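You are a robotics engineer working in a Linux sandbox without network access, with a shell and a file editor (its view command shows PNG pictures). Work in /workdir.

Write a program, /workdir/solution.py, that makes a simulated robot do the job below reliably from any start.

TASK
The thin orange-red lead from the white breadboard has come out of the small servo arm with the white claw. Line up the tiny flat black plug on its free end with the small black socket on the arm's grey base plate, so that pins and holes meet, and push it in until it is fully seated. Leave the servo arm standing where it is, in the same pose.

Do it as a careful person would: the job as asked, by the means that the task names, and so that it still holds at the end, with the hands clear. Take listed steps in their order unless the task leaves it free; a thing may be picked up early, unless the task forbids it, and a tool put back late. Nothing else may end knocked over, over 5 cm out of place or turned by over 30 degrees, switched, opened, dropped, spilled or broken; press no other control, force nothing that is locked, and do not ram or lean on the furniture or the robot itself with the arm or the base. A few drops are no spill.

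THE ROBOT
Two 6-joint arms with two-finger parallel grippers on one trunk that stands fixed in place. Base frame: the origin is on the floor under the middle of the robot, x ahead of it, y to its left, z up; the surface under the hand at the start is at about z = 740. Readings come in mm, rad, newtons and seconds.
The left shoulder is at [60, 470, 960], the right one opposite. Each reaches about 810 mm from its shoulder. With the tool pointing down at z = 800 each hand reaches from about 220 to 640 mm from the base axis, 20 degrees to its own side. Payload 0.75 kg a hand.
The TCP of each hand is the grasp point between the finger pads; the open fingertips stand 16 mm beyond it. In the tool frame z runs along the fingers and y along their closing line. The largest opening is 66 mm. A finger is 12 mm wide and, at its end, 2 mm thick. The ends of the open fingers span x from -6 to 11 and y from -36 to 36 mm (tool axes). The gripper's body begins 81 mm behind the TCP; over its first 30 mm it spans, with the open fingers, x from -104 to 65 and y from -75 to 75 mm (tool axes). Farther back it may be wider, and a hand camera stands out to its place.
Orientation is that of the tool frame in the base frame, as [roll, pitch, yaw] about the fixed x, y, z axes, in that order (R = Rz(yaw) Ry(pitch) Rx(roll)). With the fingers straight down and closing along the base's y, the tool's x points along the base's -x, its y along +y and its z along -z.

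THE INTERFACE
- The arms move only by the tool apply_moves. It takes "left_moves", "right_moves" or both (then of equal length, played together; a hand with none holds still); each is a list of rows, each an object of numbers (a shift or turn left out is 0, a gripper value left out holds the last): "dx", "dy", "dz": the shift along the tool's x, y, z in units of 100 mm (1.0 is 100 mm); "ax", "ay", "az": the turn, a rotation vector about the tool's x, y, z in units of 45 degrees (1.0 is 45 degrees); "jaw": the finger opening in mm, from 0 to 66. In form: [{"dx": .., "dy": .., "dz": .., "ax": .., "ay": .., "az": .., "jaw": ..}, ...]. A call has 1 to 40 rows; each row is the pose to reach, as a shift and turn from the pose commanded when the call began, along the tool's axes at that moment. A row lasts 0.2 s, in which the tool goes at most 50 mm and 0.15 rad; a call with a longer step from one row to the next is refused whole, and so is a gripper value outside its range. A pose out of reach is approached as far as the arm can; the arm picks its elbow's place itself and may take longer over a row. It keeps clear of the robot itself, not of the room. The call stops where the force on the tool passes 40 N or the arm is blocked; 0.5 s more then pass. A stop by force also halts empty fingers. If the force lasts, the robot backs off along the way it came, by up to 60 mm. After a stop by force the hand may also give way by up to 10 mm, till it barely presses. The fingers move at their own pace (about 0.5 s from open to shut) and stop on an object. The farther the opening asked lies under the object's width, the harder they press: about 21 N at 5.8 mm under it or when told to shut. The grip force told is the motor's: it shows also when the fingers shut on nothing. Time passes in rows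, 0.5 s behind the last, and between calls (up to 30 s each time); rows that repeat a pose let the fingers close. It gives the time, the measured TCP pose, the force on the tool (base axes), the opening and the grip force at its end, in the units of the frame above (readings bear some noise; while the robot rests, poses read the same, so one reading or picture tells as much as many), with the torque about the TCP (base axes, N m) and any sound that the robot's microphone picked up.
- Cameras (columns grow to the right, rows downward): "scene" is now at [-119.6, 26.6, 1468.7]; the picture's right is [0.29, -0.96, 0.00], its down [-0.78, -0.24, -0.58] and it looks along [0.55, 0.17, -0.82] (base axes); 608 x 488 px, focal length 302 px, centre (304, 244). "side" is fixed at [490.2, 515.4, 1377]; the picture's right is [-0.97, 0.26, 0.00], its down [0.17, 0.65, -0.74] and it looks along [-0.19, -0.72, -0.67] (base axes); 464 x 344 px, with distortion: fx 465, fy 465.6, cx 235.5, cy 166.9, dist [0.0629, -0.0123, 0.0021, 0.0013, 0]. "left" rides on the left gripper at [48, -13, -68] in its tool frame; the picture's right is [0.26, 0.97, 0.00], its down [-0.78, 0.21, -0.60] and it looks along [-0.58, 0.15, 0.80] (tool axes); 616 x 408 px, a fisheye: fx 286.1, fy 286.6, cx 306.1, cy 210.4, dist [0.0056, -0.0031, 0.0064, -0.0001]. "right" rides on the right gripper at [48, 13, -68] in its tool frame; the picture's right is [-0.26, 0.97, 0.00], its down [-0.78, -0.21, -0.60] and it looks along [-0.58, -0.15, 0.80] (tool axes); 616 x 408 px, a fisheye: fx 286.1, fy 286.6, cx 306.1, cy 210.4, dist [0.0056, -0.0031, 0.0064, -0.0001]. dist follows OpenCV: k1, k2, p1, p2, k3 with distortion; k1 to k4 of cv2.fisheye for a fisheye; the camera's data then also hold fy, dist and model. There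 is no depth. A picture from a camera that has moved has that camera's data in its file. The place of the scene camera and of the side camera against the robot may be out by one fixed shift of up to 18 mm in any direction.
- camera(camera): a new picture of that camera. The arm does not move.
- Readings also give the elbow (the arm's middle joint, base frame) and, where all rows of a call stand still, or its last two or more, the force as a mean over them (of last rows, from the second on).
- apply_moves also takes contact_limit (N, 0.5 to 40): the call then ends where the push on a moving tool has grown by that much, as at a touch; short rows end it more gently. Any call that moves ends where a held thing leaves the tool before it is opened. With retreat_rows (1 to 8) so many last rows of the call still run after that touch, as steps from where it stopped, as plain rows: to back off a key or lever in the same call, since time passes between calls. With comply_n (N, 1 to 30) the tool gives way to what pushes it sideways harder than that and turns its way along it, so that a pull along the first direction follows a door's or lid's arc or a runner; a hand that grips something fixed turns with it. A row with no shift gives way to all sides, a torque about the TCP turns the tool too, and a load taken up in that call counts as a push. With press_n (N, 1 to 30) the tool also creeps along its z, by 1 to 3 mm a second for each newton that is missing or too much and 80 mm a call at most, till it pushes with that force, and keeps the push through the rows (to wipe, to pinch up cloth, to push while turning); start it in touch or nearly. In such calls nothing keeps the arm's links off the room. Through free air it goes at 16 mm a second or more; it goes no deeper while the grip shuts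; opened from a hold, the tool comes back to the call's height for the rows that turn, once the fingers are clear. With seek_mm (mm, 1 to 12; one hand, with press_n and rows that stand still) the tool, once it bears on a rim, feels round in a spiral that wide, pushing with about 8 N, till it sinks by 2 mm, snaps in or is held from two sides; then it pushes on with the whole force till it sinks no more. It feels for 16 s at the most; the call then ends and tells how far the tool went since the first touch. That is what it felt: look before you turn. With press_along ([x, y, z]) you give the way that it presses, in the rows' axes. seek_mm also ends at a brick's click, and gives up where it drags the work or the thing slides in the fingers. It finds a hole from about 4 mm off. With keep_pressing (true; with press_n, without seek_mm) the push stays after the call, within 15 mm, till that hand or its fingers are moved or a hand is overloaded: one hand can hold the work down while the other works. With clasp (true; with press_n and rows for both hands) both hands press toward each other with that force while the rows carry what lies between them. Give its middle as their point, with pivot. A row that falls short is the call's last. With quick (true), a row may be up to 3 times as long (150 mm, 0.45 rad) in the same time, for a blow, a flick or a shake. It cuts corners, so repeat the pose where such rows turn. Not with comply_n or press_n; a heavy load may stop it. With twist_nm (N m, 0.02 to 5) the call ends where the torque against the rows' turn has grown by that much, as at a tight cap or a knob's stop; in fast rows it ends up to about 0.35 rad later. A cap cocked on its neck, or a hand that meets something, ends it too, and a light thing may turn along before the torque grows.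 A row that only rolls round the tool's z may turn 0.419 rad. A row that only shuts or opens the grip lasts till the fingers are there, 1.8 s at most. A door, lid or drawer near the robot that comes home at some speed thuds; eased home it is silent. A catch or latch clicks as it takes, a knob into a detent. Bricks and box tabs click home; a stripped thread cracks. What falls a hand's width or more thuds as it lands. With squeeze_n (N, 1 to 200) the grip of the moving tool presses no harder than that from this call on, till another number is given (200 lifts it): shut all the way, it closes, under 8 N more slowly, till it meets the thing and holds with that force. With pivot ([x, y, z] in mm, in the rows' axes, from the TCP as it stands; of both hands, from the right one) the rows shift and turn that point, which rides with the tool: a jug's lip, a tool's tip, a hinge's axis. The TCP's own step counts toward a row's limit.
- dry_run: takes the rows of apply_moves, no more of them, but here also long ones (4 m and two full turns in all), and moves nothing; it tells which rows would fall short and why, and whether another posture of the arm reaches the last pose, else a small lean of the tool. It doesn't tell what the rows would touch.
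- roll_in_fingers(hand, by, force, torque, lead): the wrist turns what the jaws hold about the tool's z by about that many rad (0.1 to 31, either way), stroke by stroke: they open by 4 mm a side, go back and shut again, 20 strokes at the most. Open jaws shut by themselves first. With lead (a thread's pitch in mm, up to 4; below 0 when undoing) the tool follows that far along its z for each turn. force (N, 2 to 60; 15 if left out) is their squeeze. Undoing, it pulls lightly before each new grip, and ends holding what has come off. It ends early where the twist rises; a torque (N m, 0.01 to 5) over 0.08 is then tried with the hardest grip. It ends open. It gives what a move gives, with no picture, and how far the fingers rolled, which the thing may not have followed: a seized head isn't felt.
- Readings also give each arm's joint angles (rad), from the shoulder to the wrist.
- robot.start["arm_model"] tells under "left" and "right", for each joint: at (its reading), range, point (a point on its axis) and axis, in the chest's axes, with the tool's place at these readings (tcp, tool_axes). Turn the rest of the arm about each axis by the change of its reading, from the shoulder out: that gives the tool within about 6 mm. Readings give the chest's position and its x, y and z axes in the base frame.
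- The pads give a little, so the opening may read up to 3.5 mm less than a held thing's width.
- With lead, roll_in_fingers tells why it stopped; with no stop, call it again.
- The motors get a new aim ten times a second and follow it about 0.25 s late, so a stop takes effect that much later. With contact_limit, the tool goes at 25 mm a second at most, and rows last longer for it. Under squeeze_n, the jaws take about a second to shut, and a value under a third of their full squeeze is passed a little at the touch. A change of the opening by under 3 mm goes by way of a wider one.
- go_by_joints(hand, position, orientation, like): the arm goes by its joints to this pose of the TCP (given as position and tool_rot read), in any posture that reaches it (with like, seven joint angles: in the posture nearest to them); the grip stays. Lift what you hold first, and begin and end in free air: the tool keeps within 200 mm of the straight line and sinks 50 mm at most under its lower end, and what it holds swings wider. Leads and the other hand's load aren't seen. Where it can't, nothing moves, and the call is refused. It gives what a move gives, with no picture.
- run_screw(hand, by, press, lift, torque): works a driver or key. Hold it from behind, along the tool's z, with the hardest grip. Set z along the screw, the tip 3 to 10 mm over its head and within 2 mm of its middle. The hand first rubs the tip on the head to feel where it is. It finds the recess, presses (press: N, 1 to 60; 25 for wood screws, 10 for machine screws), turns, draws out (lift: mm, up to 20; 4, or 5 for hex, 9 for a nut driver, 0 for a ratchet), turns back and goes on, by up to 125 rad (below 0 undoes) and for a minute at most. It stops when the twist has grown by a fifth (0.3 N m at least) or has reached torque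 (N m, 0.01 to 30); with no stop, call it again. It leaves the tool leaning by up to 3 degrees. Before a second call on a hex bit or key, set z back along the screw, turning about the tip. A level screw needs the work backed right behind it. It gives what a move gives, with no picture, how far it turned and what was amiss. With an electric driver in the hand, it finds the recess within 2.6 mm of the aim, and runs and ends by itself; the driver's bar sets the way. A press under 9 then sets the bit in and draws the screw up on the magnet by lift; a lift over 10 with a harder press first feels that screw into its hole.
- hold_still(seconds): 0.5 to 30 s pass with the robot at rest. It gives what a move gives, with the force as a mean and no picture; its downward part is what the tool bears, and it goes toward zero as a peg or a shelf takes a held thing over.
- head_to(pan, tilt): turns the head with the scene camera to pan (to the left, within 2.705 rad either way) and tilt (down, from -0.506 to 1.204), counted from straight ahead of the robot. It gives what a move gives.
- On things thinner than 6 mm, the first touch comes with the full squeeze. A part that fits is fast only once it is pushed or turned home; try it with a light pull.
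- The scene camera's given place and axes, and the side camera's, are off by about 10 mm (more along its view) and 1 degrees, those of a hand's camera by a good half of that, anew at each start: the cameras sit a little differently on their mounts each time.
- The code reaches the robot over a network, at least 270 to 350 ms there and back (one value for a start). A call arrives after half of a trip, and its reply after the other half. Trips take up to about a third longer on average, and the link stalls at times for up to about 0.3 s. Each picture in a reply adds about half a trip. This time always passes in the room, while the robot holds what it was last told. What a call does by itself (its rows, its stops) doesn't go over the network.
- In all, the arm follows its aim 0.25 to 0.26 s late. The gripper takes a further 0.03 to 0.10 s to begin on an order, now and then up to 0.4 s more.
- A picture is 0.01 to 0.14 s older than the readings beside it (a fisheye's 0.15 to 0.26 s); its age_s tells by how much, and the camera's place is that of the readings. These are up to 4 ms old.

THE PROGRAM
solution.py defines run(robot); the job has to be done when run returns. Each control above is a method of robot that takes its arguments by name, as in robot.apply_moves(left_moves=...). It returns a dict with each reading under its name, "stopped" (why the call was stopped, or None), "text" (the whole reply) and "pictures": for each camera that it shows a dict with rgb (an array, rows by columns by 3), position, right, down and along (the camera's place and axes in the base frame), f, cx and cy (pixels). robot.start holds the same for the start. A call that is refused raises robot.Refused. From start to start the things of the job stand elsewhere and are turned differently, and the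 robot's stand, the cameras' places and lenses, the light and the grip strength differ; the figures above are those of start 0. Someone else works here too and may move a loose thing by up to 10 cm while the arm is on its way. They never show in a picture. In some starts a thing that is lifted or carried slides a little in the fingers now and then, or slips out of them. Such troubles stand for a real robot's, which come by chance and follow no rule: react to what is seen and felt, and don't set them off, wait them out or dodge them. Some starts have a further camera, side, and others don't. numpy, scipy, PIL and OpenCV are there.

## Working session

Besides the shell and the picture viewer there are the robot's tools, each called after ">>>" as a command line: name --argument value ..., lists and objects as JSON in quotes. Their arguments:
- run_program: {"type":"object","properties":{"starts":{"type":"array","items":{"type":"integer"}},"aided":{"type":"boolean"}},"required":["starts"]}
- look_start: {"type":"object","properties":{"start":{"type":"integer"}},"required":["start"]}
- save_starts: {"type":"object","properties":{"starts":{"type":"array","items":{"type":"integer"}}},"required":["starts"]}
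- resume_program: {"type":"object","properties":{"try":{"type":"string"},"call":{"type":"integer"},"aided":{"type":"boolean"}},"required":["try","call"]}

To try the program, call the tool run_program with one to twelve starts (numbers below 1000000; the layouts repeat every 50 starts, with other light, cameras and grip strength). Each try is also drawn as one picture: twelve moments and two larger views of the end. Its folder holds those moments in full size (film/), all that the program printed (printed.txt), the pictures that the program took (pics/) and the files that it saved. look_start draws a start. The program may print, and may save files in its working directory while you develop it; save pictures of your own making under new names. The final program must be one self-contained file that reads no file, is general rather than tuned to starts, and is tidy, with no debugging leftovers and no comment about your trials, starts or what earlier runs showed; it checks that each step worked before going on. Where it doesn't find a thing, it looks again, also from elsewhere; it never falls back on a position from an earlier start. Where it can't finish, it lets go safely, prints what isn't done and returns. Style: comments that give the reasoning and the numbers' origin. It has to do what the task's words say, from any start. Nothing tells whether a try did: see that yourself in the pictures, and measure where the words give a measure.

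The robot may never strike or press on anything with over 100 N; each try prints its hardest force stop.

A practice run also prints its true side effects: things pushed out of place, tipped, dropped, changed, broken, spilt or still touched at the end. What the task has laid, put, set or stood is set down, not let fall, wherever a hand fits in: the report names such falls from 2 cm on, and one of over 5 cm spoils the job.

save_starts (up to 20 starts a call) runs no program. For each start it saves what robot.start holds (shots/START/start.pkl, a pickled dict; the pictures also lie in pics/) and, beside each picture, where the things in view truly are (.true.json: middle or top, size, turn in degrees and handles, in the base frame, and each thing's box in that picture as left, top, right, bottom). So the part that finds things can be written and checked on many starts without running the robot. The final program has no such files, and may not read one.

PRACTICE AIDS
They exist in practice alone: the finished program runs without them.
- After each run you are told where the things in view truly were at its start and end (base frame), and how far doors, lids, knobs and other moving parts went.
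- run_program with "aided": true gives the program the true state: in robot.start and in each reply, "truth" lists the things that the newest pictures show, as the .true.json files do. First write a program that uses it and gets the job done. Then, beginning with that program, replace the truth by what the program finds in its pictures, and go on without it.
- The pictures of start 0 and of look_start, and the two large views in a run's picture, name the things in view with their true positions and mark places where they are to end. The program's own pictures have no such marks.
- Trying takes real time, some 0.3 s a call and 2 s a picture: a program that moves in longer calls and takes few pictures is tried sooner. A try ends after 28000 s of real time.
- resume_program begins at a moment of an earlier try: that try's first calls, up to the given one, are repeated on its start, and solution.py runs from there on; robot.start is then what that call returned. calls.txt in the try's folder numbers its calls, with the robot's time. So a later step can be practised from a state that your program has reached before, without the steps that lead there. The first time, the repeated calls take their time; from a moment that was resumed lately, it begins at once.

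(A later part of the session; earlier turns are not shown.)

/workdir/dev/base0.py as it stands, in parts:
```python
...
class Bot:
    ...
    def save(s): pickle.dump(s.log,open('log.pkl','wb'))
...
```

```bash
cd /workdir; sed -n 1,420p solution.py
```

```text
"""Plugs the breadboard's orange-red lead back into the socket on the servo arm's base plate.

The plug is 3 mm thick and the hands lie millimetres and degrees from where they are read,
so everything is measured with the camera of the hand that does the work:

1. The servo arm is found, and serves to calibrate both arms and their cameras.
2. The plug and the course of its lead are found in three close views.
3. A grip is chosen that fits both there and at the socket. If there is no good one, a hand
   first draws the lead along the bench to a better spot.
4. The plug is picked up, measured in the fingers, carried low and pushed home.
5. It counts as done when it was heard to snap in, stays in with the hands clear, and the
   servo arm's display has lit. After any failed step the hand lets go and looks again.
"""
import collections
import contextlib
import copy
import functools
import itertools
import re

import cv2
import numpy as np
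from scipy.ndimage import gaussian_filter1d, map_coordinates
from scipy.optimize import least_squares
from scipy.spatial.transform import Rotation

TABLE = 740.0
HANDS = ("left", "right")
X, Y, Z = range(3)


class Failed(Exception):
    """A step did not work; the message says what was seen or felt."""


@contextlib.contextmanager
def reported():
    """Prints why a step failed, and goes on."""
    try:
        yield
    except Failed as failure:
        print(failure)
    except (ValueError, IndexError, cv2.error) as error:
        print(f"a picture or a plan came out empty: {error}")


# ---------------------------------------------------------------- poses
# Poses are 4 x 4 matrices in mm, or stacks of them. A "twist" is a shift and a rotation
# vector. A box is its low and its high corner.

inv = np.linalg.inv


def pose(at=(0, 0, 0), axes=np.eye(3)):
    at = np.asarray(at, float)
    out = np.zeros(np.broadcast_shapes(at.shape[:-1], axes.shape[:-2]) + (4, 4))
    out[..., :3, :3], out[..., :3, 3], out[..., 3, 3] = axes, at, 1
    return out


def about(axis, angle):
    a, b = (axis + 1) % 3, (axis + 2) % 3
    out = np.zeros(np.shape(angle) + (3, 3))
    out[..., axis, axis] = 1
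    out[..., a, a] = out[..., b, b] = np.cos(angle)
    out[..., b, a], out[..., a, b] = np.sin(angle), -np.sin(angle)
    return out


def from_twist(twist):
    twist = np.asarray(twist, float)
    return pose(twist[..., :3], Rotation.from_rotvec(twist[..., 3:6]).as_matrix())


def to_twist(frame):
    return np.concatenate([frame[..., :3, 3], Rotation.from_matrix(frame[..., :3, :3]).as_rotvec()], axis=-1)


def apply(frame, points):
    points = np.asarray(points, float)
    origin = frame[..., :3, 3] if points.ndim == 1 else frame[..., None, :3, 3]
    return points @ np.swapaxes(frame[..., :3, :3], -1, -2) + origin


def shifted(frame, by):
    return pose(by) @ frame


def nudged(frame, twist):
    """The frame shifted, and turned about its own origin, in the axes that it is given in."""
    return pose(frame[:3, 3]) @ from_twist(twist) @ pose(axes=frame[:3, :3])


def length(v):
    return np.linalg.norm(v, axis=-1)


def unit(v):
    return v / (length(v)[..., None] + 1e-12)


def bearing(vectors):
    return np.arctan2(vectors[..., 1], vectors[..., 0])


def wrapped(angle):
    return (angle + np.pi) % (2 * np.pi) - np.pi


def combinations(*values):
    """Every combination of the values, as one flat array for each of them."""
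    return [a.ravel() for a in np.meshgrid(*values, indexing="ij")]


def pointing_down(heading, lean=0.0):
    """Tool axes: fingers down, tipped by lean toward heading, where the hand's camera looks."""
    return about(Z, heading) @ about(Y, np.pi - lean)


def boxes(*rows):
    return np.array(rows, float).reshape(-1, 2, 3)


def box_skin(box, spacing):
    """Points on the faces of a box."""
    counts = ((box[1] - box[0]) / spacing).astype(int) + 2
    grid = np.stack(combinations(*map(np.linspace, *box, counts)), axis=1)
    return grid[((grid == box[0]) | (grid == box[1])).any(axis=1)]


def box_distance(points, solids, most=60.0):
    """Distance from each point to the nearest box, below zero inside one, and capped at most."""
    out = np.full(points.shape[:-1], most)
    near = ((points > solids.min(axis=(0, 1)) - most) & (points < solids.max(axis=(0, 1)) + most)).all(axis=-1)
    close, best = np.ascontiguousarray(points[near].T, np.float32), out[near]
    for low, high in solids.astype(np.float32)[..., None]:
        gap = np.maximum(low - close, close - high)
        best = np.minimum(best, np.sqrt((np.maximum(gap, 0) ** 2).sum(axis=0)) + np.minimum(gap.max(axis=0), 0))
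    out[near] = best
    return out


def hits(origin, rays, solids, grow=0.0):
    """Distance along each ray to the first box; inf for a miss."""
    rays, origin = np.where(np.abs(rays) < 1e-9, 1e-9, rays)[:, None], origin[..., None, :]
    a, b = (solids[:, 0] - grow - origin) / rays, (solids[:, 1] + grow - origin) / rays
    enter, leave = np.minimum(a, b).max(axis=2), np.maximum(a, b).min(axis=2)
    return np.where((enter < leave) & (leave > 0), enter, np.inf).min(axis=1)


# ---------------------------------------------------------------- pictures

class View:
    """One picture with its lens; frame is the camera's pose in the base frame."""

    def __init__(self, picture):
        self.rgb = np.asarray(picture["rgb"], np.float32)
        self.grey = self.rgb.mean(axis=2)
        self.focal = np.array([picture["f"], picture.get("fy", picture["f"])])
        self.centre = np.array([picture["cx"], picture["cy"]])
        self.fisheye = picture.get("model") == "fisheye"
        self.dist = np.asarray(picture.get("dist", np.zeros(4)), float)
        axes = np.stack([picture[k] for k in ("right", "down", "along")], axis=1)
        self.frame = pose(picture["position"], Rotation.from_matrix(axes).as_matrix())
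        rows, cols = np.indices(self.grey.shape)
        self.free = np.ones(self.grey.shape, np.uint8)
        if self.fisheye:
            # The image circle ends 314 px from the centre.
            self.free[np.hypot(cols - self.centre[0], rows - self.centre[1]) > 305] = 0
        # The bench is the bright thing that fills most of each picture.
        lit = self.grey >= np.percentile(self.grey[self.free > 0], 60)
        self.bench = np.median(self.rgb[lit], axis=0)

    def orange(self):
        """0 to 1: how surely a pixel shows something thin and orange, whatever the colour cast."""
        red, green, blue = np.moveaxis(cv2.GaussianBlur(self.rgb, (0, 0), 0.7) / self.bench, 2, 0)
        warmth = (red - 0.4 * green - 0.6 * blue) / (red + 0.15)
        ridge = cv2.morphologyEx(np.maximum(warmth, 0), cv2.MORPH_TOPHAT, np.ones((15, 15)))
        return np.clip((ridge - 0.06) / 0.2, 0, 1) * self.free

    def black(self):
        """0 to 1: how surely a pixel shows something small and black; shadows are paler."""
        around = cv2.morphologyEx(cv2.blur(self.grey, (3, 3)), cv2.MORPH_CLOSE, np.ones((51, 51)))
        dark = np.clip((0.65 - self.grey / (around + 1)) / 0.25, 0, 1)
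        return dark * (1 - self.orange) * self.free

    def _stretch(self, angle):
        return np.polyval(np.r_[self.dist[3::-1], 1.0], angle * angle)

    def pixels(self, points):
        """Pixels of points given in the camera's axes."""
        xy = points[..., :2]
        if self.fisheye:
            r = np.linalg.norm(xy, axis=-1) + 1e-9
            angle = np.arctan2(r, points[..., 2])
            scale = angle * self._stretch(np.minimum(angle, 1.3)) / r
        else:
            scale = 1 / np.maximum(points[..., 2], 1.0)
        return xy * scale[..., None] * self.focal + self.centre

    def rays(self, pixels):
        """Unit rays, in the camera's axes."""
        xy = (np.asarray(pixels, float) - self.centre) / self.focal
        if not self.fisheye:
            return unit(np.concatenate([xy, np.ones_like(xy[..., :1])], axis=-1))
        bent = angle = np.linalg.norm(xy, axis=-1, keepdims=True) + 1e-9
        for _ in range(4):
            angle = bent / self._stretch(np.minimum(angle, 1.3))
        return np.concatenate([xy / bent * np.sin(angle), np.cos(angle)], axis=-1)

    def project(self, points):
        return self.pixels(apply(inv(self.frame), points))

    def on_level(self, pixels, z):
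        rays = self.rays(pixels) @ self.frame[:3, :3].T
        reach = (z - self.frame[2, 3]) / np.minimum(rays[..., 2:], -1e-3)
        return self.frame[:3, 3] + reach * rays

    def silhouette(self, frame, solids):
        mask = np.zeros(self.grey.shape, np.uint8)
        for box in solids:
            corners = self.project(apply(frame, list(itertools.product(*box.T))))
            cv2.fillConvexPoly(mask, cv2.convexHull(np.round(8 * corners).astype(np.int32)), 1, shift=3)
        return mask > 0

    def sees(self, pixels):
        return sample(self.free, pixels, order=0, mode="constant") > 0

    def edges(self, pixels, normals, reach):
        """Offset along each normal to the best dark-to-bright step, and its slope."""
        steps = np.arange(-reach - 2, reach + 2.01, 0.5)
        line = pixels[:, None] + steps[None, :, None] * normals[:, None]
        side = (normals[:, ::-1] * [1, -1])[:, None]
        profile = sum(sample(self.grey, line + k * side) for k in (-0.7, 0, 0.7)) / 3
        slope = 2 * gaussian_filter1d(profile, 1.6, axis=1, order=1, mode="nearest")
        near = np.exp(-0.5 * (steps / (1.2 * reach)) ** 2)
        best = np.argmax((slope * near)[:, 4:-4], axis=1) + 4
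        left, top, right = (slope[np.arange(len(pixels)), best + k] for k in (-1, 0, 1))
        vertex = 0.5 * (left - right) / np.minimum(left - 2 * top + right, -1e-6)
        return steps[best] + 0.5 * np.clip(vertex, -1.5, 1.5), top


def sample(image, pixels, order=1, mode="nearest"):
    return map_coordinates(image, [pixels[..., 1], pixels[..., 0]], order=order, mode=mode)


def grown(mask, by):
    return cv2.dilate(mask.astype(np.uint8), cv2.getStructuringElement(cv2.MORPH_ELLIPSE, (2 * by + 1,) * 2)) > 0


def box_outline(box, eye, spacing):
    """Points on the outline of a box seen from eye, and directions that run round it."""
    points, tangents = [], []
    facing = np.array([eye < box[0], eye > box[1]])
    for a in range(3):
        b, c = (a + 1) % 3, (a + 2) % 3
        count = max(int((box[1, a] - box[0, a]) / spacing), 1)
        for i, j in itertools.product((0, 1), repeat=2):
            if facing[i, b] == facing[j, c]:
                continue
            edge = np.empty((count, 3))
            edge[:, a] = np.linspace(box[0, a], box[1, a], count + 2)[1:-1]
            edge[:, b], edge[:, c] = box[i, b], box[j, c]
            along = np.eye(3)[a]
            along *= np.sign(np.cross(edge[0] - eye, along) @ (edge[0] - box.mean(axis=0)))
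            points.append(edge)
            tangents.append(np.tile(along, (count, 1)))
    return np.vstack(points), np.vstack(tangents)


def outline_pixels(view, in_camera, points, tangents):
    """Pixels of outline points and their outward normals."""
    pixels = view.pixels(apply(in_camera, points))
    along = unit(view.pixels(apply(in_camera, points + 0.1 * tangents)) - pixels)
    return pixels, along[:, ::-1] * [-1, 1]


def best_slide(view, in_camera, outline):
    """The shift across the line of sight that lays most of a small outline on edges.

    Searching all shifts at once keeps the edge of a shadow from catching one side of it.
    """
    points, tangents = outline(in_camera)
    if not len(points):
        return np.zeros(3)
    pixels, normals = outline_pixels(view, in_camera, points, tangents)
    slides = np.stack(combinations(*[np.arange(-12, 13.0)] * 2), axis=1)
    outer, inner = (sample(view.grey, pixels + slides[:, None] + side * normals) + 5 for side in (1.5, -1.5))
    slide = slides[np.argmax(np.clip(np.log(outer / inner), 0, 0.4).mean(axis=1))]
    middle = in_camera[:3, 3]
    return view.rays(view.pixels(middle) + slide) * length(middle) - middle


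def fit_outlines(sights, spread, reaches, start=None):
    """Finds the parameters that lay dark outlines on the edges in the pictures.

    A sight is (view, place, outline): place(parameters) gives the thing's pose in the
    camera and outline(that pose) its outline. spread is each parameter's prior deviation
    from zero, and reaches are the search widths in px, round by round. Returns the
    parameters, their covariance and the share of the outline that lies on an edge.
    """
    spread = np.asarray(spread, float)
    x = np.zeros(len(spread)) if start is None else np.array(start, float)
    for reach in reaches:
        normal, pull, on_edge = np.diag(spread ** -2.0), -x / spread ** 2, [np.zeros(1)]
        noise = max(0.4, reach / 5)
        for view, place, outline in sights:
            points, tangents = outline(place(x))
            if not len(points):
                continue
            pixels, normals = outline_pixels(view, place(x), points, tangents)
            offset, slope = view.edges(pixels, normals, reach)
            moved = np.stack([apply(place(x + step), points) for step in 1e-4 * np.eye(len(x))])
            jacobian = ((view.pixels(moved) - pixels) * normals).sum(axis=2).T / 1e-4
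            # Grain gives slopes of up to 4 grey levels a pixel; outliers fade out.
            weight = np.clip((slope - 4) / 10, 0, 1) / (1 + (offset / (2 * noise)) ** 2) ** 2
            normal += jacobian.T @ (jacobian * weight[:, None]) / noise ** 2
            pull += jacobian.T @ (weight * offset) / noise ** 2
            on_edge.append((slope > 6) & (np.abs(offset) < 1.0))
        x = x + np.linalg.solve(normal, pull)
    return x, np.linalg.inv(normal), np.concatenate(on_edge).mean()


# ---------------------------------------------------------------- the fingers
# Triangulated from hand pictures at several openings, in tool axes, for the finger on
# the +y side with the jaws shut. Its inner face leans back by 6 degrees.

FINGER_EDGES = [([5.9, -0.1, 16.0], [0.3, -0.1, 16.0], 8),
                ([-2.76, 0.24, 12.73], [-25.64, 6.61, -50.0], 16),
                ([15.45, 17.73, -20.0], [8.58, 3.14, 14.0], 12)]
FINGER_BLADE = np.array([[8.2, 0, 16], [-1.6, 0, 16], [8.2, 2.3, 16], [-1.6, 2.3, 16],
                         [-32.3, 8.5, -68], [-32.3, 30, -68], [19.7, 5.8, -42], [19.7, 27, -42]])
FINGER_ROOT = np.array([[x, y, z] for y in (6.0, 34.0) for x, z in
                        ((19, -40), (26, -44), (30, -50), (31, -58), (24, -75), (-32, -75))])
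FINGERTIP = np.array([3.3, 0.0, 16.0])


def nominal_mount(hand):
    """The hand camera in the tool frame, as the robot's description gives it."""
    side = 1 if hand == "right" else -1
    along, right = np.array([-0.577, -0.153 * side, 0.802]), np.array([-0.256 * side, 0.967, 0])
    axes = np.stack([right, np.cross(along, right), along], axis=1)
    return pose([47.6, 12.6 * side, -67.7], Rotation.from_matrix(axes).as_matrix())


def finger_outline(opening):
    points, tangents = [], []
    for side, (a, b, count) in itertools.product((-1, 1), FINGER_EDGES):
        points.append((np.linspace(a, b, count) + [0, opening / 2, 0]) * [1, side, 1])
        tangents.append(np.tile(unit(np.subtract(b, a)) * [side, 1, side], (count, 1)))
    return np.vstack(points), np.vstack(tangents)


def finger_mask(view, mount, opening):
    mask = np.zeros(view.grey.shape, np.uint8)
    for side, part in itertools.product((-1, 1), (FINGER_BLADE, FINGER_ROOT)):
        corners = apply(inv(mount), (part + [0, opening / 2, 0]) * [1, side, 1])
        for trio in itertools.combinations(corners, 3):
            rim = np.vstack([np.linspace(trio[k - 1], trio[k], 8) for k in range(3)])
            cv2.fillPoly(mask, [np.round(8 * view.pixels(rim)).astype(np.int32)], 1, shift=3)
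    return mask


def fit_mount(hand, shots):
    """The camera's true place in the tool frame from (view, opening) pairs, and the fit's share."""
    nominal = nominal_mount(hand)
    shifts = np.array(list(itertools.product(range(-10, 11, 2), range(-10, 11, 2),
                                             range(-24, 25, 4))), float)
    score = np.zeros(len(shifts))
    sights = []
    for view, opening in shots:
        outline = finger_outline(opening)
        _, normals = outline_pixels(view, inv(nominal), *outline)
        pixels = view.pixels(apply(inv(nominal), outline[0]) - shifts[:, None])
        bright = (view.grey > 0.45 * np.percentile(view.grey, 85)).astype(np.float32)
        bright = cv2.GaussianBlur(bright, (0, 0), 3)
        score += (sample(bright, pixels + 5 * normals) - sample(bright, pixels - 5 * normals)).mean(axis=1)
        sights.append((view, lambda x: inv(nominal @ from_twist(x)), lambda _, o=outline: o))
    x, _, share = fit_outlines(sights, [4, 4, 8, 0.007, 0.007, 0.007], (12, 8, 5, 3, 2, 2),
                               np.r_[shifts[np.argmax(score)], 0, 0, 0])
    return nominal @ from_twist(x), share


# ---------------------------------------------------------------- the servo arm
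# Its dark parts as boxes (low corner, high corner), triangulated from hand pictures and
# scaled to its 120 x 110 mm plate. Origin: on the bench under the turntable's axis;
# x points to the claw.

RIG = boxes(
    [-57.9, 12.2, 9.2, -46.3, 29.7, 15.7],     # socket
    [-37.8, -52.7, 9.2, 37.5, -32.5, 16.6],    # display
    [-29.7, -9.8, 9.2, 10.1, 9.6, 45.3],       # base servo
    [-37.0, -9.0, 35.5, 17.2, 9.0, 38.0],      # its flange
    [-15.9, -22.3, 53.0, 15.6, 16.6, 54.6],    # turntable
    [-9.7, -20.2, 56.2, 9.7, 15.6, 95.2],      # shoulder servo
    [-12.8, -22.3, 53.2, 12.5, -20.7, 103.2],  # its bracket
    [-10.7, 23.2, 75.0, 36.1, 24.8, 96.1],     # boom: two cheeks, front and servo
    [-10.8, -24.8, 75.0, 34.6, -23.2, 96.0],
    [34.0, -38.7, 74.0, 35.8, 24.7, 97.1],
    [35.8, -29.8, 75.7, 71.9, 9.7, 95.1],
    [-36.5, -7.7, 9.2, 17.3, 7.7, 35.1],       # from here on rough hulls of posts, knob, wrist
    [-8.6, -20.2, 95.6, 8.6, 8.6, 102.3],
    [-6.7, -36.5, 79.3, 6.7, -25.0, 92.7],
    [35.5, -36.5, 77.4, 64.3, 17.3, 93.7],
    [72.0, -21.1, 63.0, 120.0, 21.1, 91.8])
RIG_SHARP = 11  # so many of them have true edges
# What the hands keep off: the tower with the boom's cables and the white claw, and the plate.
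TOWER = np.vstack([RIG[2:], boxes([10, -27, 74, 72, 25, 103], [10, -39, 74, 72, 25, 95], [120, -34, 78, 172, 34, 98])])
FOOT = np.vstack([RIG[:2], boxes([-60, -55, 0, 60, 55, 9])])


def rig_outline(view):
    def outline(in_camera):
        eye = inv(in_camera)[:3, 3]
        parts = [box_outline(box, eye, 3.0 if k else 1.0) for k, box in enumerate(RIG[:RIG_SHARP])]
        points, tangents = (np.vstack(part) for part in zip(*parts))
        pixels, normals = outline_pixels(view, in_camera, points, tangents)
        keep = view.sees(pixels - 2 * normals)
```

View /workdir/runs/058_start35/film.png

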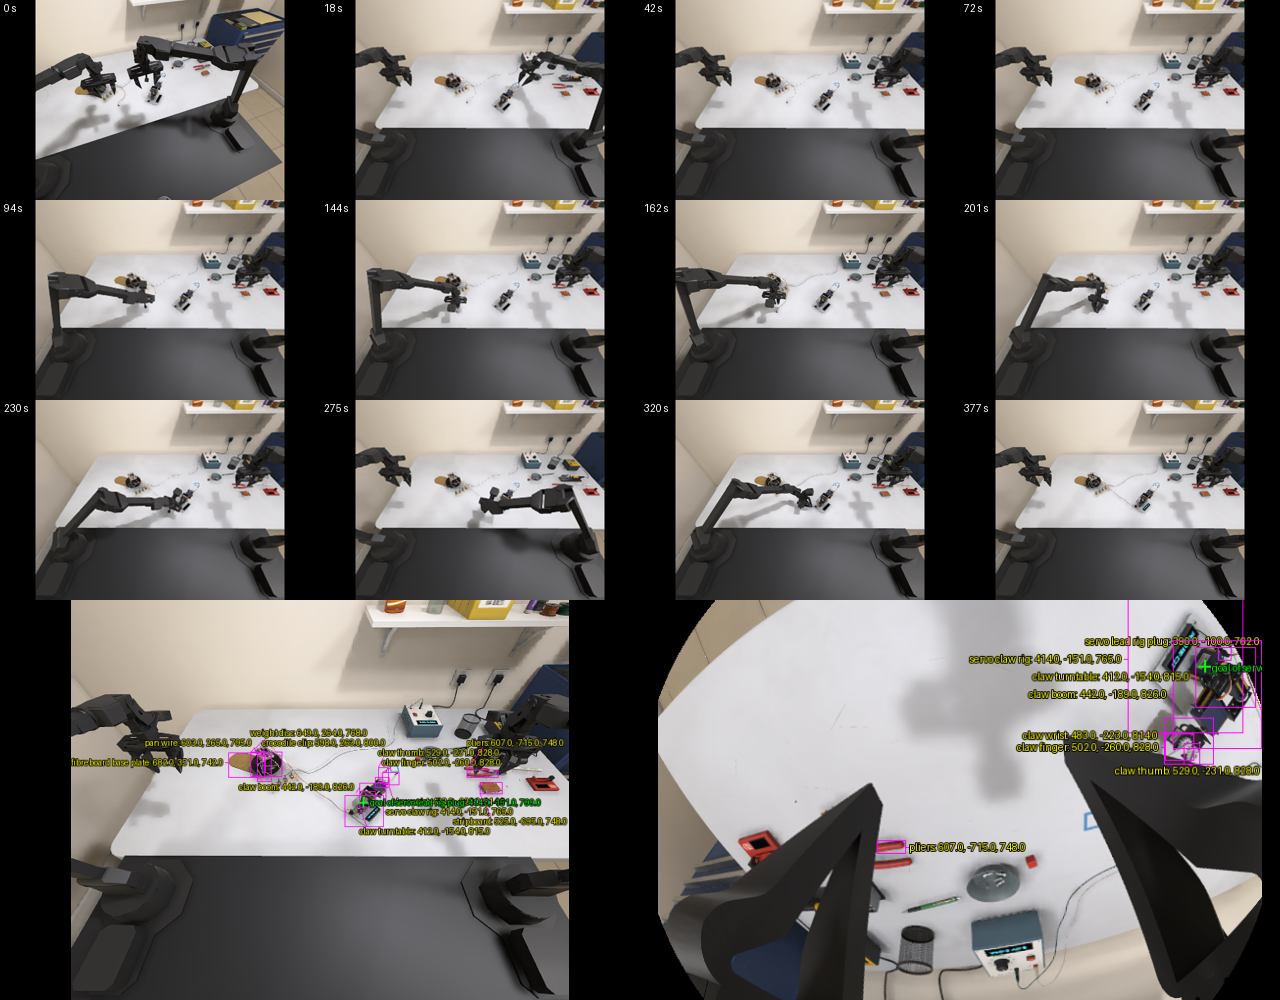

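>>> run_program --starts '[37,38,39,40,41]'

```text
start 37: the program ran to its end; ended at 193 s after 93 calls; force stops 0; side effects: none; picture: runs/059_start37/film.png
truly, at the start (base frame, mm): servo lead rig plug middle [454.0, 34.0, 746.0], turned 99.0 degrees; servo claw rig middle [440.0, -154.0, 765.0], turned -137.0 degrees; claw finger middle [326.0, -235.0, 828.0], turned to 17.5 degrees (shut 0.0, open 35.0); claw thumb middle [353.0, -264.0, 828.0], turned to 17.5 degrees (shut 0.0, open 35.0); claw boom middle [400.0, -179.0, 826.0], turned to -0.0 degrees (shut -25.0, open 50.0); claw wrist middle [363.0, -218.0, 815.0], turned to 0.0 degrees (shut -75.0, open 75.0); claw turntable middle [438.0, -151.0, 815.0], turned to -0.0 degrees (shut -75.0, open 75.0); pan knob middle [524.0, 219.0, 769.0], turned to 0.0 degrees (shut -150.0, open 150.0); roll knob middle [544.0, 194.0, 769.0], turned to -0.0 degrees (shut -150.0, open 150.0); tilt knob middle [563.0, 169.0, 769.0], turned to -50.0 degrees (shut -150.0, open 150.0); claw knob middle [583.0, 144.0, 769.0], turned to 0.0 degrees (shut -150.0, open 150.0); knob board middle [572.0, 187.0, 760.0], turned -52.0 degrees; crocodile clip middle [600.0, 262.0, 800.0], turned -142.0 degrees; servo lead middle [627.0, 116.0, 758.0]; claw wire middle [616.0, 244.0, 798.0]; roll wire middle [603.0, 266.0, 793.0]
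truly, at the end (base frame, mm): servo lead rig plug middle [492.0, -134.0, 762.0], turned -142.0 degrees; servo claw rig middle [440.0, -154.0, 765.0], turned -137.0 degrees; claw thumb middle [353.0, -264.0, 828.0], turned to 17.5 degrees (shut 0.0, open 35.0); claw finger middle [326.0, -235.0, 828.0], turned to 17.5 degrees (shut 0.0, open 35.0); claw wrist middle [363.0, -218.0, 815.0], turned to 0.0 degrees (shut -75.0, open 75.0); claw boom middle [400.0, -179.0, 826.0], turned to -0.1 degrees (shut -25.0, open 50.0); stripboard middle [525.0, -695.0, 748.0], turned -84.0 degrees; claw turntable middle [438.0, -151.0, 815.0], turned to -0.0 degrees (shut -75.0, open 75.0); pliers middle [607.0, -716.0, 748.0], turned -94.0 degrees; test cube middle [700.0, -435.0, 748.0], turned -78.0 degrees; weight disc middle [649.0, 263.0, 768.0], turned -102.0 degrees; breadboard middle [684.0, 271.0, 806.0], turned -142.0 degrees; fibreboard base plate middle [682.0, 351.0, 742.0], turned -113.0 degrees; knob board middle [572.0, 187.0, 760.0], turned -52.0 degrees; screw dish middle [730.0, -510.0, 753.0], turned -90.0 degrees; crocodile clip middle [658.0, 188.0, 793.0], turned -142.0 degrees
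truly, parts that move: claw finger turns from 0 (shut) to 35 (open) degrees: 17.5 at the start, 17.5 to 17.5 on the way, 17.5 at the end; claw thumb turns from 0 (shut) to 35 (open) degrees: 17.5 at the start, 17.5 to 17.5 on the way, 17.5 at the end; claw boom turns from -25 (shut) to 50 (open) degrees: -0 at the start, -0.1 to -0 on the way, -0.1 at the end; claw wrist turns from -75 (shut) to 75 (open) degrees: 0 at the start, 0 to 0 on the way, 0 at the end; claw turntable turns from -75 (shut) to 75 (open) degrees: -0 at the start, -0 to -0 on the way, -0 at the end; pan knob turns from -150 (shut) to 150 (open) degrees: 0 at the start, 0 to 0 on the way, 0 at the end; roll knob turns from -150 (shut) to 150 (open) degrees: -0 at the start, -0 to -0 on the way, -0 at the end; tilt knob turns from -150 (shut) to 150 (open) degrees: -50 at the start, -50 to -50 on the way, -50 at the end

start 38: the program ran to its end; ended at 293 s after 130 calls; force stops 0; side effects: none; picture: runs/059_start38/film.png
truly, at the start (base frame, mm): servo lead rig plug middle [463.0, 129.0, 746.0], turned -151.0 degrees; servo claw rig middle [405.0, -131.0, 765.0], turned 76.0 degrees; claw boom middle [425.0, -88.0, 826.0], turned to -0.0 degrees (shut -25.0, open 50.0); claw turntable middle [408.0, -132.0, 815.0], turned to -0.0 degrees (shut -75.0, open 75.0); claw thumb middle [419.0, 8.0, 828.0], turned to 17.5 degrees (shut 0.0, open 35.0); claw wrist middle [435.0, -35.0, 815.0], turned to 0.0 degrees (shut -75.0, open 75.0); claw finger middle [457.0, -1.0, 828.0], turned to 17.5 degrees (shut 0.0, open 35.0); pan knob middle [524.0, 269.0, 769.0], turned to 0.0 degrees (shut -150.0, open 150.0); claw knob middle [583.0, 194.0, 769.0], turned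 to 0.0 degrees (shut -150.0, open 150.0); knob board middle [572.0, 237.0, 760.0], turned -52.0 degrees; crocodile clip middle [600.0, 312.0, 800.0], turned -142.0 degrees; claw wire middle [616.0, 294.0, 798.0]; roll wire middle [603.0, 316.0, 793.0]; pan wire middle [605.0, 315.0, 794.0]
truly, at the end (base frame, mm): servo lead rig plug middle [372.0, -177.0, 762.0], turned 75.0 degrees; servo claw rig middle [405.0, -131.0, 765.0], turned 76.0 degrees; stripboard middle [525.0, -645.0, 748.0], turned -84.0 degrees; roll knob middle [511.0, 224.0, 774.0], turned to 0.0 degrees (shut -150.0, open 150.0); tilt knob middle [509.0, 192.0, 774.0], turned to -50.0 degrees (shut -150.0, open 150.0); pliers middle [607.0, -666.0, 748.0], turned -94.0 degrees; knob board middle [526.0, 200.0, 762.0], turned -93.0 degrees; claw turntable middle [408.0, -132.0, 815.0], turned to 0.0 degrees (shut -75.0, open 75.0); weight disc middle [648.0, 313.0, 768.0], turned -102.0 degrees; crocodile clip middle [603.0, 235.0, 777.0], turned 178.0 degrees; claw knob middle [507.0, 160.0, 774.0], turned to 0.0 degrees (shut -150.0, open 150.0); fibreboard base plate middle [682.0, 400.0, 742.0], turned -113.0 degrees; claw wire middle [604.0, 213.0, 779.0]; test cube middle [700.0, -385.0, 748.0], turned -78.0 degrees; claw boom middle [425.0, -88.0, 826.0], turned to -0.1 degrees (shut -25.0, open 50.0); screw dish middle [730.0, -460.0, 753.0], turned -90.0 degrees
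truly, parts that move: claw boom turns from -25 (shut) to 50 (open) degrees: -0 at the start, -0.1 to -0 on the way, -0.1 at the end; claw turntable turns from -75 (shut) to 75 (open) degrees: -0 at the start, -0 to -0 on the way, 0 at the end; claw thumb turns from 0 (shut) to 35 (open) degrees: 17.5 at the start, 17.5 to 17.5 on the way, 17.5 at the end; claw wrist turns from -75 (shut) to 75 (open) degrees: 0 at the start, 0 to 0 on the way, 0 at the end; claw finger turns from 0 (shut) to 35 (open) degrees: 17.5 at the start, 17.5 to 17.5 on the way, 17.5 at the end; pan knob turns from -150 (shut) to 150 (open) degrees: 0 at the start, 0 to 0 on the way, 0 at the end; claw knob turns from -150 (shut) to 150 (open) degrees: 0 at the start, 0 to 0 on the way, 0 at the end; tilt knob turns from -150 (shut) to 150 (open) degrees: -50 at the start, -50 to -50 on the way, -50 at the end

start 39: the program ran to its end; ended at 223 s after 97 calls; force stops 0; side effects: none; picture: runs/059_start39/film.png
truly, at the start (base frame, mm): servo lead rig plug middle [271.0, 101.0, 746.0], turned 70.0 degrees; servo claw rig middle [428.0, -100.0, 765.0], turned -43.0 degrees; claw turntable middle [426.0, -103.0, 815.0], turned to -0.0 degrees (shut -75.0, open 75.0); claw boom middle [456.0, -138.0, 826.0], turned to -0.0 degrees (shut -25.0, open 50.0); servo lead middle [482.0, 176.0, 770.0]; pan knob middle [474.0, 269.0, 769.0], turned to 0.0 degrees (shut -150.0, open 150.0); roll knob middle [494.0, 244.0, 769.0], turned to -0.0 degrees (shut -150.0, open 150.0); tilt knob middle [513.0, 219.0, 769.0], turned to -50.0 degrees (shut -150.0, open 150.0); claw wrist middle [497.0, -172.0, 815.0], turned to 0.0 degrees (shut -75.0, open 75.0); claw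 finger middle [517.0, -209.0, 828.0], turned to 17.5 degrees (shut 0.0, open 35.0); knob board middle [522.0, 237.0, 760.0], turned -52.0 degrees; crocodile clip middle [550.0, 312.0, 800.0], turned -142.0 degrees; claw thumb middle [543.0, -180.0, 828.0], turned to 17.5 degrees (shut 0.0, open 35.0); claw wire middle [566.0, 294.0, 798.0]; roll wire middle [553.0, 316.0, 793.0]; pan wire middle [555.0, 315.0, 794.0]
truly, at the end (base frame, mm): servo lead rig plug middle [404.0, -49.0, 762.0], turned -48.0 degrees; servo claw rig middle [428.0, -100.0, 765.0], turned -43.0 degrees; crocodile clip middle [549.0, 314.0, 800.0], turned -144.0 degrees; pan wire middle [554.0, 316.0, 794.0]; roll wire middle [553.0, 316.0, 793.0]; stripboard middle [475.0, -645.0, 748.0], turned -84.0 degrees; claw wire middle [566.0, 294.0, 798.0]; claw finger middle [517.0, -209.0, 828.0], turned to 17.5 degrees (shut 0.0, open 35.0); tilt wire middle [598.0, 280.0, 802.0]; pliers middle [557.0, -665.0, 748.0], turned -94.0 degrees; weight disc middle [598.0, 313.0, 768.0], turned -102.0 degrees; breadboard middle [633.0, 320.0, 806.0], turned -144.0 degrees; claw wrist middle [497.0, -172.0, 815.0], turned to 0.1 degrees (shut -75.0, open 75.0); claw thumb middle [543.0, -180.0, 828.0], turned to 17.5 degrees (shut 0.0, open 35.0); fibreboard base plate middle [632.0, 401.0, 742.0], turned -113.0 degrees; test cube middle [650.0, -385.0, 748.0], turned -78.0 degrees
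truly, parts that move: claw turntable turns from -75 (shut) to 75 (open) degrees: -0 at the start, -0 to -0 on the way, 0 at the end; claw boom turns from -25 (shut) to 50 (open) degrees: -0 at the start, -0.2 to -0 on the way, -0.2 at the end; pan knob turns from -150 (shut) to 150 (open) degrees: 0 at the start, 0 to 0 on the way, 0 at the end; roll knob turns from -150 (shut) to 150 (open) degrees: -0 at the start, -0 to -0 on the way, 0 at the end; tilt knob turns from -150 (shut) to 150 (open) degrees: -50 at the start, -50 to -50 on the way, -50 at the end; claw wrist turns from -75 (shut) to 75 (open) degrees: 0 at the start, 0 to 0.1 on the way, 0.1 at the end; claw finger turns from 0 (shut) to 35 (open) degrees: 17.5 at the start, 17.5 to 17.5 on the way, 17.5 at the end; claw thumb turns from 0 (shut) to 35 (open) degrees: 17.5 at the start, 17.5 to 17.5 on the way, 17.5 at the end

start 40: the program ran to its end; ended at 264 s after 129 calls; force stops 0; side effects: none; picture: runs/059_start40/film.png
truly, at the start (base frame, mm): servo lead rig plug middle [482.0, 94.0, 746.0], turned -171.0 degrees; servo claw rig middle [484.0, -34.0, 765.0], turned 1.0 degrees; claw turntable middle [484.0, -38.0, 815.0], turned to -0.0 degrees (shut -75.0, open 75.0); claw boom middle [531.0, -43.0, 826.0], turned to -0.0 degrees (shut -25.0, open 50.0); claw wrist middle [584.0, -39.0, 815.0], turned to 0.0 degrees (shut -75.0, open 75.0); claw finger middle [623.0, -52.0, 828.0], turned to 17.5 degrees (shut 0.0, open 35.0); claw thumb middle [622.0, -12.0, 828.0], turned to 17.5 degrees (shut 0.0, open 35.0); pan knob middle [574.0, 269.0, 769.0], turned to 0.0 degrees (shut -150.0, open 150.0); knob board middle [622.0, 237.0, 760.0], turned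 -52.0 degrees; crocodile clip middle [650.0, 312.0, 800.0], turned -142.0 degrees; claw wire middle [666.0, 294.0, 798.0]; roll wire middle [653.0, 316.0, 793.0]
truly, at the end (base frame, mm): servo lead rig plug middle [432.0, -14.0, 762.0], turned 1.0 degrees; servo claw rig middle [484.0, -34.0, 765.0], turned 1.0 degrees; pan knob middle [557.0, 269.0, 769.0], turned to 0.0 degrees (shut -150.0, open 150.0); stripboard middle [575.0, -645.0, 748.0], turned -84.0 degrees; crocodile clip middle [638.0, 303.0, 800.0], turned -151.0 degrees; pan wire middle [643.0, 305.0, 794.0]; roll knob middle [574.0, 242.0, 769.0], turned to 0.0 degrees (shut -150.0, open 150.0); knob board middle [601.0, 232.0, 760.0], turned -59.0 degrees; pliers middle [657.0, -666.0, 748.0], turned -94.0 degrees; weight disc middle [699.0, 313.0, 768.0], turned -102.0 degrees; breadboard middle [723.0, 299.0, 806.0], turned -151.0 degrees; fibreboard base plate middle [732.0, 400.0, 742.0], turned -113.0 degrees; crocodile clip middle [684.0, 221.0, 793.0], turned -151.0 degrees; servo lead middle [574.0, 136.0, 771.0]
truly, parts that move: claw turntable turns from -75 (shut) to 75 (open) degrees: -0 at the start, -0 to -0 on the way, -0 at the end; claw boom turns from -25 (shut) to 50 (open) degrees: -0 at the start, -0.1 to -0 on the way, -0.1 at the end; claw wrist turns from -75 (shut) to 75 (open) degrees: 0 at the start, 0 to 0 on the way, 0 at the end; claw finger turns from 0 (shut) to 35 (open) degrees: 17.5 at the start, 17.5 to 17.5 on the way, 17.5 at the end; claw thumb turns from 0 (shut) to 35 (open) degrees: 17.5 at the start, 17.5 to 17.5 on the way, 17.5 at the end; pan knob turns from -150 (shut) to 150 (open) degrees: 0 at the start, 0 to 0 on the way, 0 at the end;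 claw knob turns from -150 (shut) to 150 (open) degrees: 0 at the start, 0 to 0 on the way, -0 at the end; tilt knob turns from -150 (shut) to 150 (open) degrees: -50 at the start, -50 to -50 on the way, -50 at the end

start 41: the program ran to its end; ended at 181 s after 91 calls; force stops 0; side effects: none; picture: runs/059_start41/film.png
truly, at the start (base frame, mm): servo lead rig plug middle [389.0, 101.0, 746.0], turned -147.0 degrees; servo claw rig middle [462.0, -88.0, 765.0], turned -136.0 degrees; claw thumb middle [377.0, -199.0, 828.0], turned to 17.5 degrees (shut 0.0, open 35.0); claw finger middle [349.0, -171.0, 828.0], turned to 17.5 degrees (shut 0.0, open 35.0); claw wrist middle [386.0, -153.0, 815.0], turned to 0.0 degrees (shut -75.0, open 75.0); claw boom middle [422.0, -114.0, 826.0], turned to -0.0 degrees (shut -25.0, open 50.0); claw turntable middle [460.0, -85.0, 815.0], turned to -0.0 degrees (shut -75.0, open 75.0); servo lead middle [605.0, 219.0, 764.0]; knob board middle [622.0, 287.0, 760.0], turned -52.0 degrees
truly, at the end (base frame, mm): servo lead rig plug middle [514.0, -67.0, 762.0], turned -141.0 degrees; servo claw rig middle [462.0, -88.0, 765.0], turned -136.0 degrees; claw thumb middle [377.0, -199.0, 828.0], turned to 17.5 degrees (shut 0.0, open 35.0); stripboard middle [575.0, -595.0, 748.0], turned -84.0 degrees; claw finger middle [349.0, -171.0, 828.0], turned to 17.5 degrees (shut 0.0, open 35.0); crocodile clip middle [650.0, 362.0, 800.0], turned -142.0 degrees; claw wrist middle [386.0, -153.0, 815.0], turned to 0.0 degrees (shut -75.0, open 75.0); knob board middle [622.0, 287.0, 760.0], turned -52.0 degrees; pliers middle [657.0, -615.0, 748.0], turned -94.0 degrees; claw boom middle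 [422.0, -114.0, 826.0], turned to -0.1 degrees (shut -25.0, open 50.0); weight disc middle [698.0, 363.0, 768.0], turned -102.0 degrees; breadboard middle [734.0, 371.0, 806.0], turned -142.0 degrees; crocodile clip middle [708.0, 288.0, 793.0], turned -142.0 degrees; claw turntable middle [459.0, -85.0, 815.0], turned to -0.0 degrees (shut -75.0, open 75.0); fibreboard base plate middle [732.0, 451.0, 742.0], turned -113.0 degrees
truly, parts that move: claw thumb turns from 0 (shut) to 35 (open) degrees: 17.5 at the start, 17.5 to 17.5 on the way, 17.5 at the end; claw finger turns from 0 (shut) to 35 (open) degrees: 17.5 at the start, 17.5 to 17.5 on the way, 17.5 at the end; claw wrist turns from -75 (shut) to 75 (open) degrees: 0 at the start, 0 to 0 on the way, 0 at the end; claw boom turns from -25 (shut) to 50 (open) degrees: -0 at the start, -0.1 to -0 on the way, -0.1 at the end; claw turntable turns from -75 (shut) to 75 (open) degrees: -0 at the start, -0 to -0 on the way, -0 at the end; claw knob turns from -150 (shut) to 150 (open) degrees: 0 at the start, 0 to 0 on the way, 0 at the end; roll knob turns from -150 (shut) to 150 (open) degrees: -0 at the start, -0 to -0 on the way, -0 at the end; tilt knob turns from -150 (shut) to 150 (open) degrees: -50 at the start, -50 to -50 on the way, -50 at the end
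```

View /workdir/runs/059_start38/film.png

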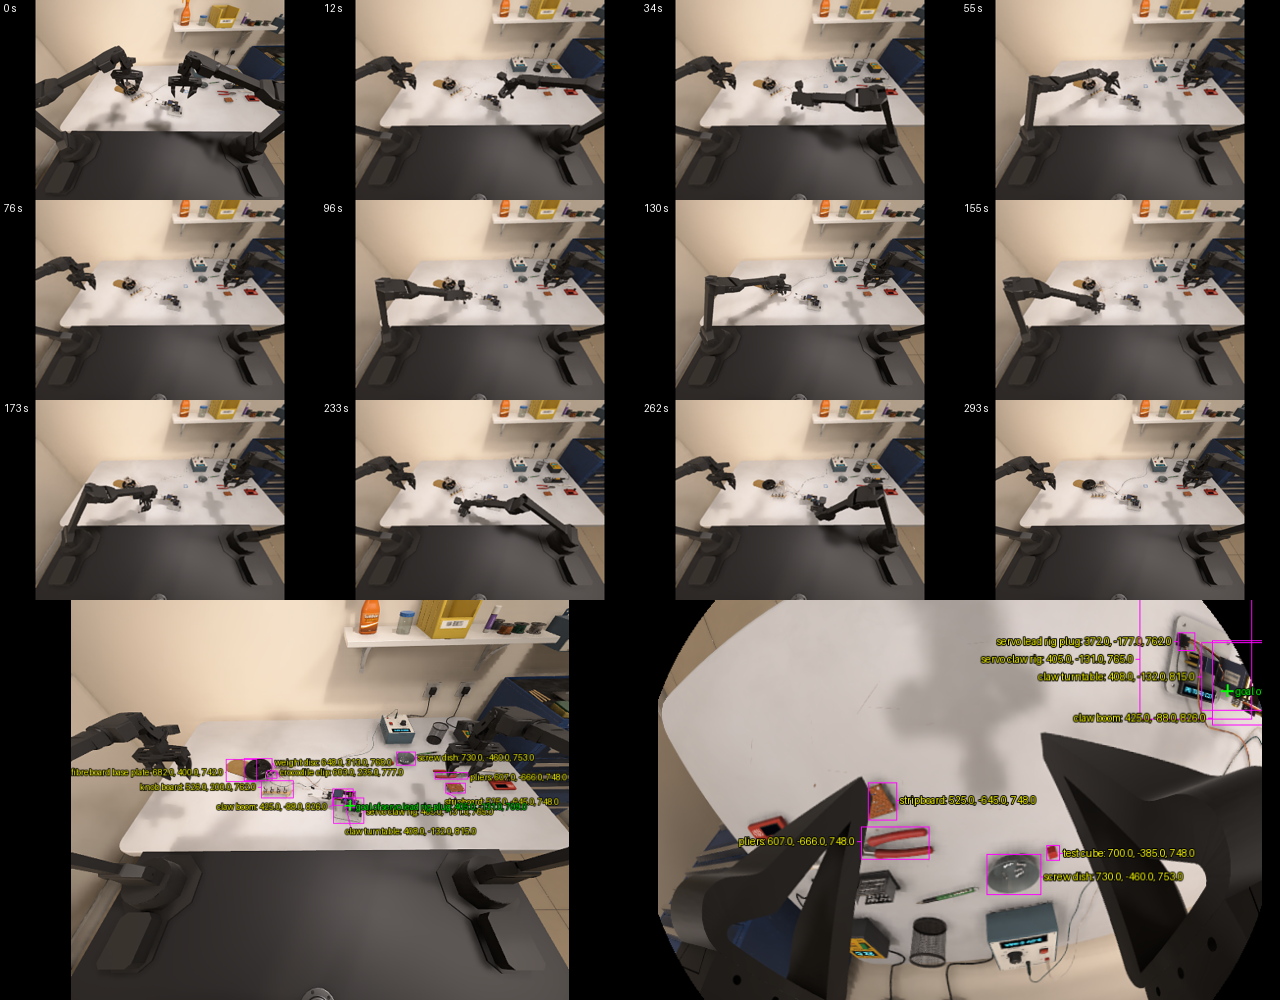

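```bash
cd /workdir; for s in 37 38 39 40 41; do echo "== $s"; cat runs/059_start$s/printed.txt; done; ls runs/059_start38/pics | tr '\n' ' '
```

```text
== 37
== 38
== 39
== 40
== 41
000_left.json 000_left.png 000_right.json 000_right.png 000_scene.json 000_scene.png 000_side.json 000_side.png 005_scene.json 005_scene.png 007_right.json 007_right.png 010_right.json 010_right.png 014_right.json 014_right.png 017_right.json 017_right.png 021_right.json 021_right.png 025_left.json 025_left.png 028_left.json 028_left.png 032_left.json 032_left.png 036_left.json 036_left.png 039_left.json 039_left.png 043_left.json 043_left.png 046_left.json 046_left.png 048_left.json 048_left.png 051_left.json 051_left.png 054_left.json 054_left.png 058_scene.json 058_scene.png 060_left.json 060_left.png 074_left.json 074_left.png 088_scene.json 088_scene.png 091_left.json 091_left.png 094_left.json 094_left.png 096_left.json 096_left.png 101_scene.json 101_scene.png 102_right.json 102_right.png 104_right.json 104_right.png 106_right.json 106_right.png 116_right.json 116_right.png 117_scene.json 117_scene.png 119_right.json 119_right.png 124_right.json 124_right.png 154_right.json 154_right.png 
```

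```bash
cd /workdir/runs/059_start38; python3 -c "
from PIL import Image
import glob
fs=['pics/005_scene.png','pics/058_scene.png','pics/088_scene.png','pics/101_scene.png','pics/117_scene.png',sorted(glob.glob('film/*'))[-1]]
W=Image.new('RGB',(3*640,2*480))
for i,f in enumerate(fs):
    im=Image.open(f).convert('RGB'); print(f,im.size)
    W.paste(im.crop((180,160,380,310)).resize((640,480),Image.BICUBIC),(640*(i%3),480*(i//3)))
W.save('/tmp/a.png')
"; cat calls.txt | cut -c1-160 | sed -n 55,135p
```

```text
pics/005_scene.png (608, 488)
pics/058_scene.png (608, 488)
pics/088_scene.png (608, 488)
pics/101_scene.png (608, 488)
pics/117_scene.png (608, 488)
film/11_293s.png (640, 400)
55 147.9 s apply_moves
56 149.0 s apply_moves
57 149.3 s camera
58 151.6 s apply_moves
59 153.1 s apply_moves
60 154.7 s apply_moves
61 155.7 s apply_moves
62 156.8 s apply_moves
63 157.8 s apply_moves
64 158.8 s apply_moves
65 159.9 s apply_moves
66 161.0 s apply_moves
67 162.0 s apply_moves
68 163.7 s apply_moves
69 164.0 s camera
70 167.7 s apply_moves
71 169.3 s apply_moves
72 169.6 s camera
73 173.0 s apply_moves
74 173.4 s camera
75 179.2 s apply_moves
76 179.6 s camera
77 213.3 s apply_moves
78 218.6 s apply_moves
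79 219.7 s apply_moves
80 220.1 s camera
81 220.5 s camera
82 222.0 s apply_moves
83 222.3 s camera
84 223.6 s apply_moves
85 223.9 s camera
86 225.2 s apply_moves
87 226.3 s apply_moves
88 227.4 s apply_moves
89 228.6 s apply_moves
90 229.6 s apply_moves
91 230.6 s apply_moves
92 232.7 s apply_moves
93 234.7 s apply_moves
94 235.0 s camera
95 235.7 s camera
96 242.9 s apply_moves
97 243.3 s camera
98 246.9 s apply_moves
99 248.3 s apply_moves
100 249.3 s apply_moves
101 249.7 s camera
102 251.2 s apply_moves
103 252.3 s apply_moves
104 253.3 s apply_moves
105 254.5 s apply_moves
106 255.6 s apply_moves
107 256.6 s apply_moves
108 257.6 s apply_moves
109 258.7 s apply_moves
110 259.8 s apply_moves
111 260.9 s apply_moves
112 262.0 s apply_moves
113 263.0 s apply_moves
114 264.0 s apply_moves
115 265.4 s apply_moves
116 267.3 s apply_moves
117 268.3 s apply_moves
118 269.9 s apply_moves
119 270.9 s apply_moves
120 271.9 s apply_moves
121 273.0 s apply_moves
122 274.0 s apply_moves
123 275.0 s apply_moves
124 276.1 s apply_moves
125 277.2 s apply_moves
126 278.9 s apply_moves
127 286.0 s apply_moves
128 287.7 s apply_moves
129 288.1 s camera
130 293.1 s apply_moves
```

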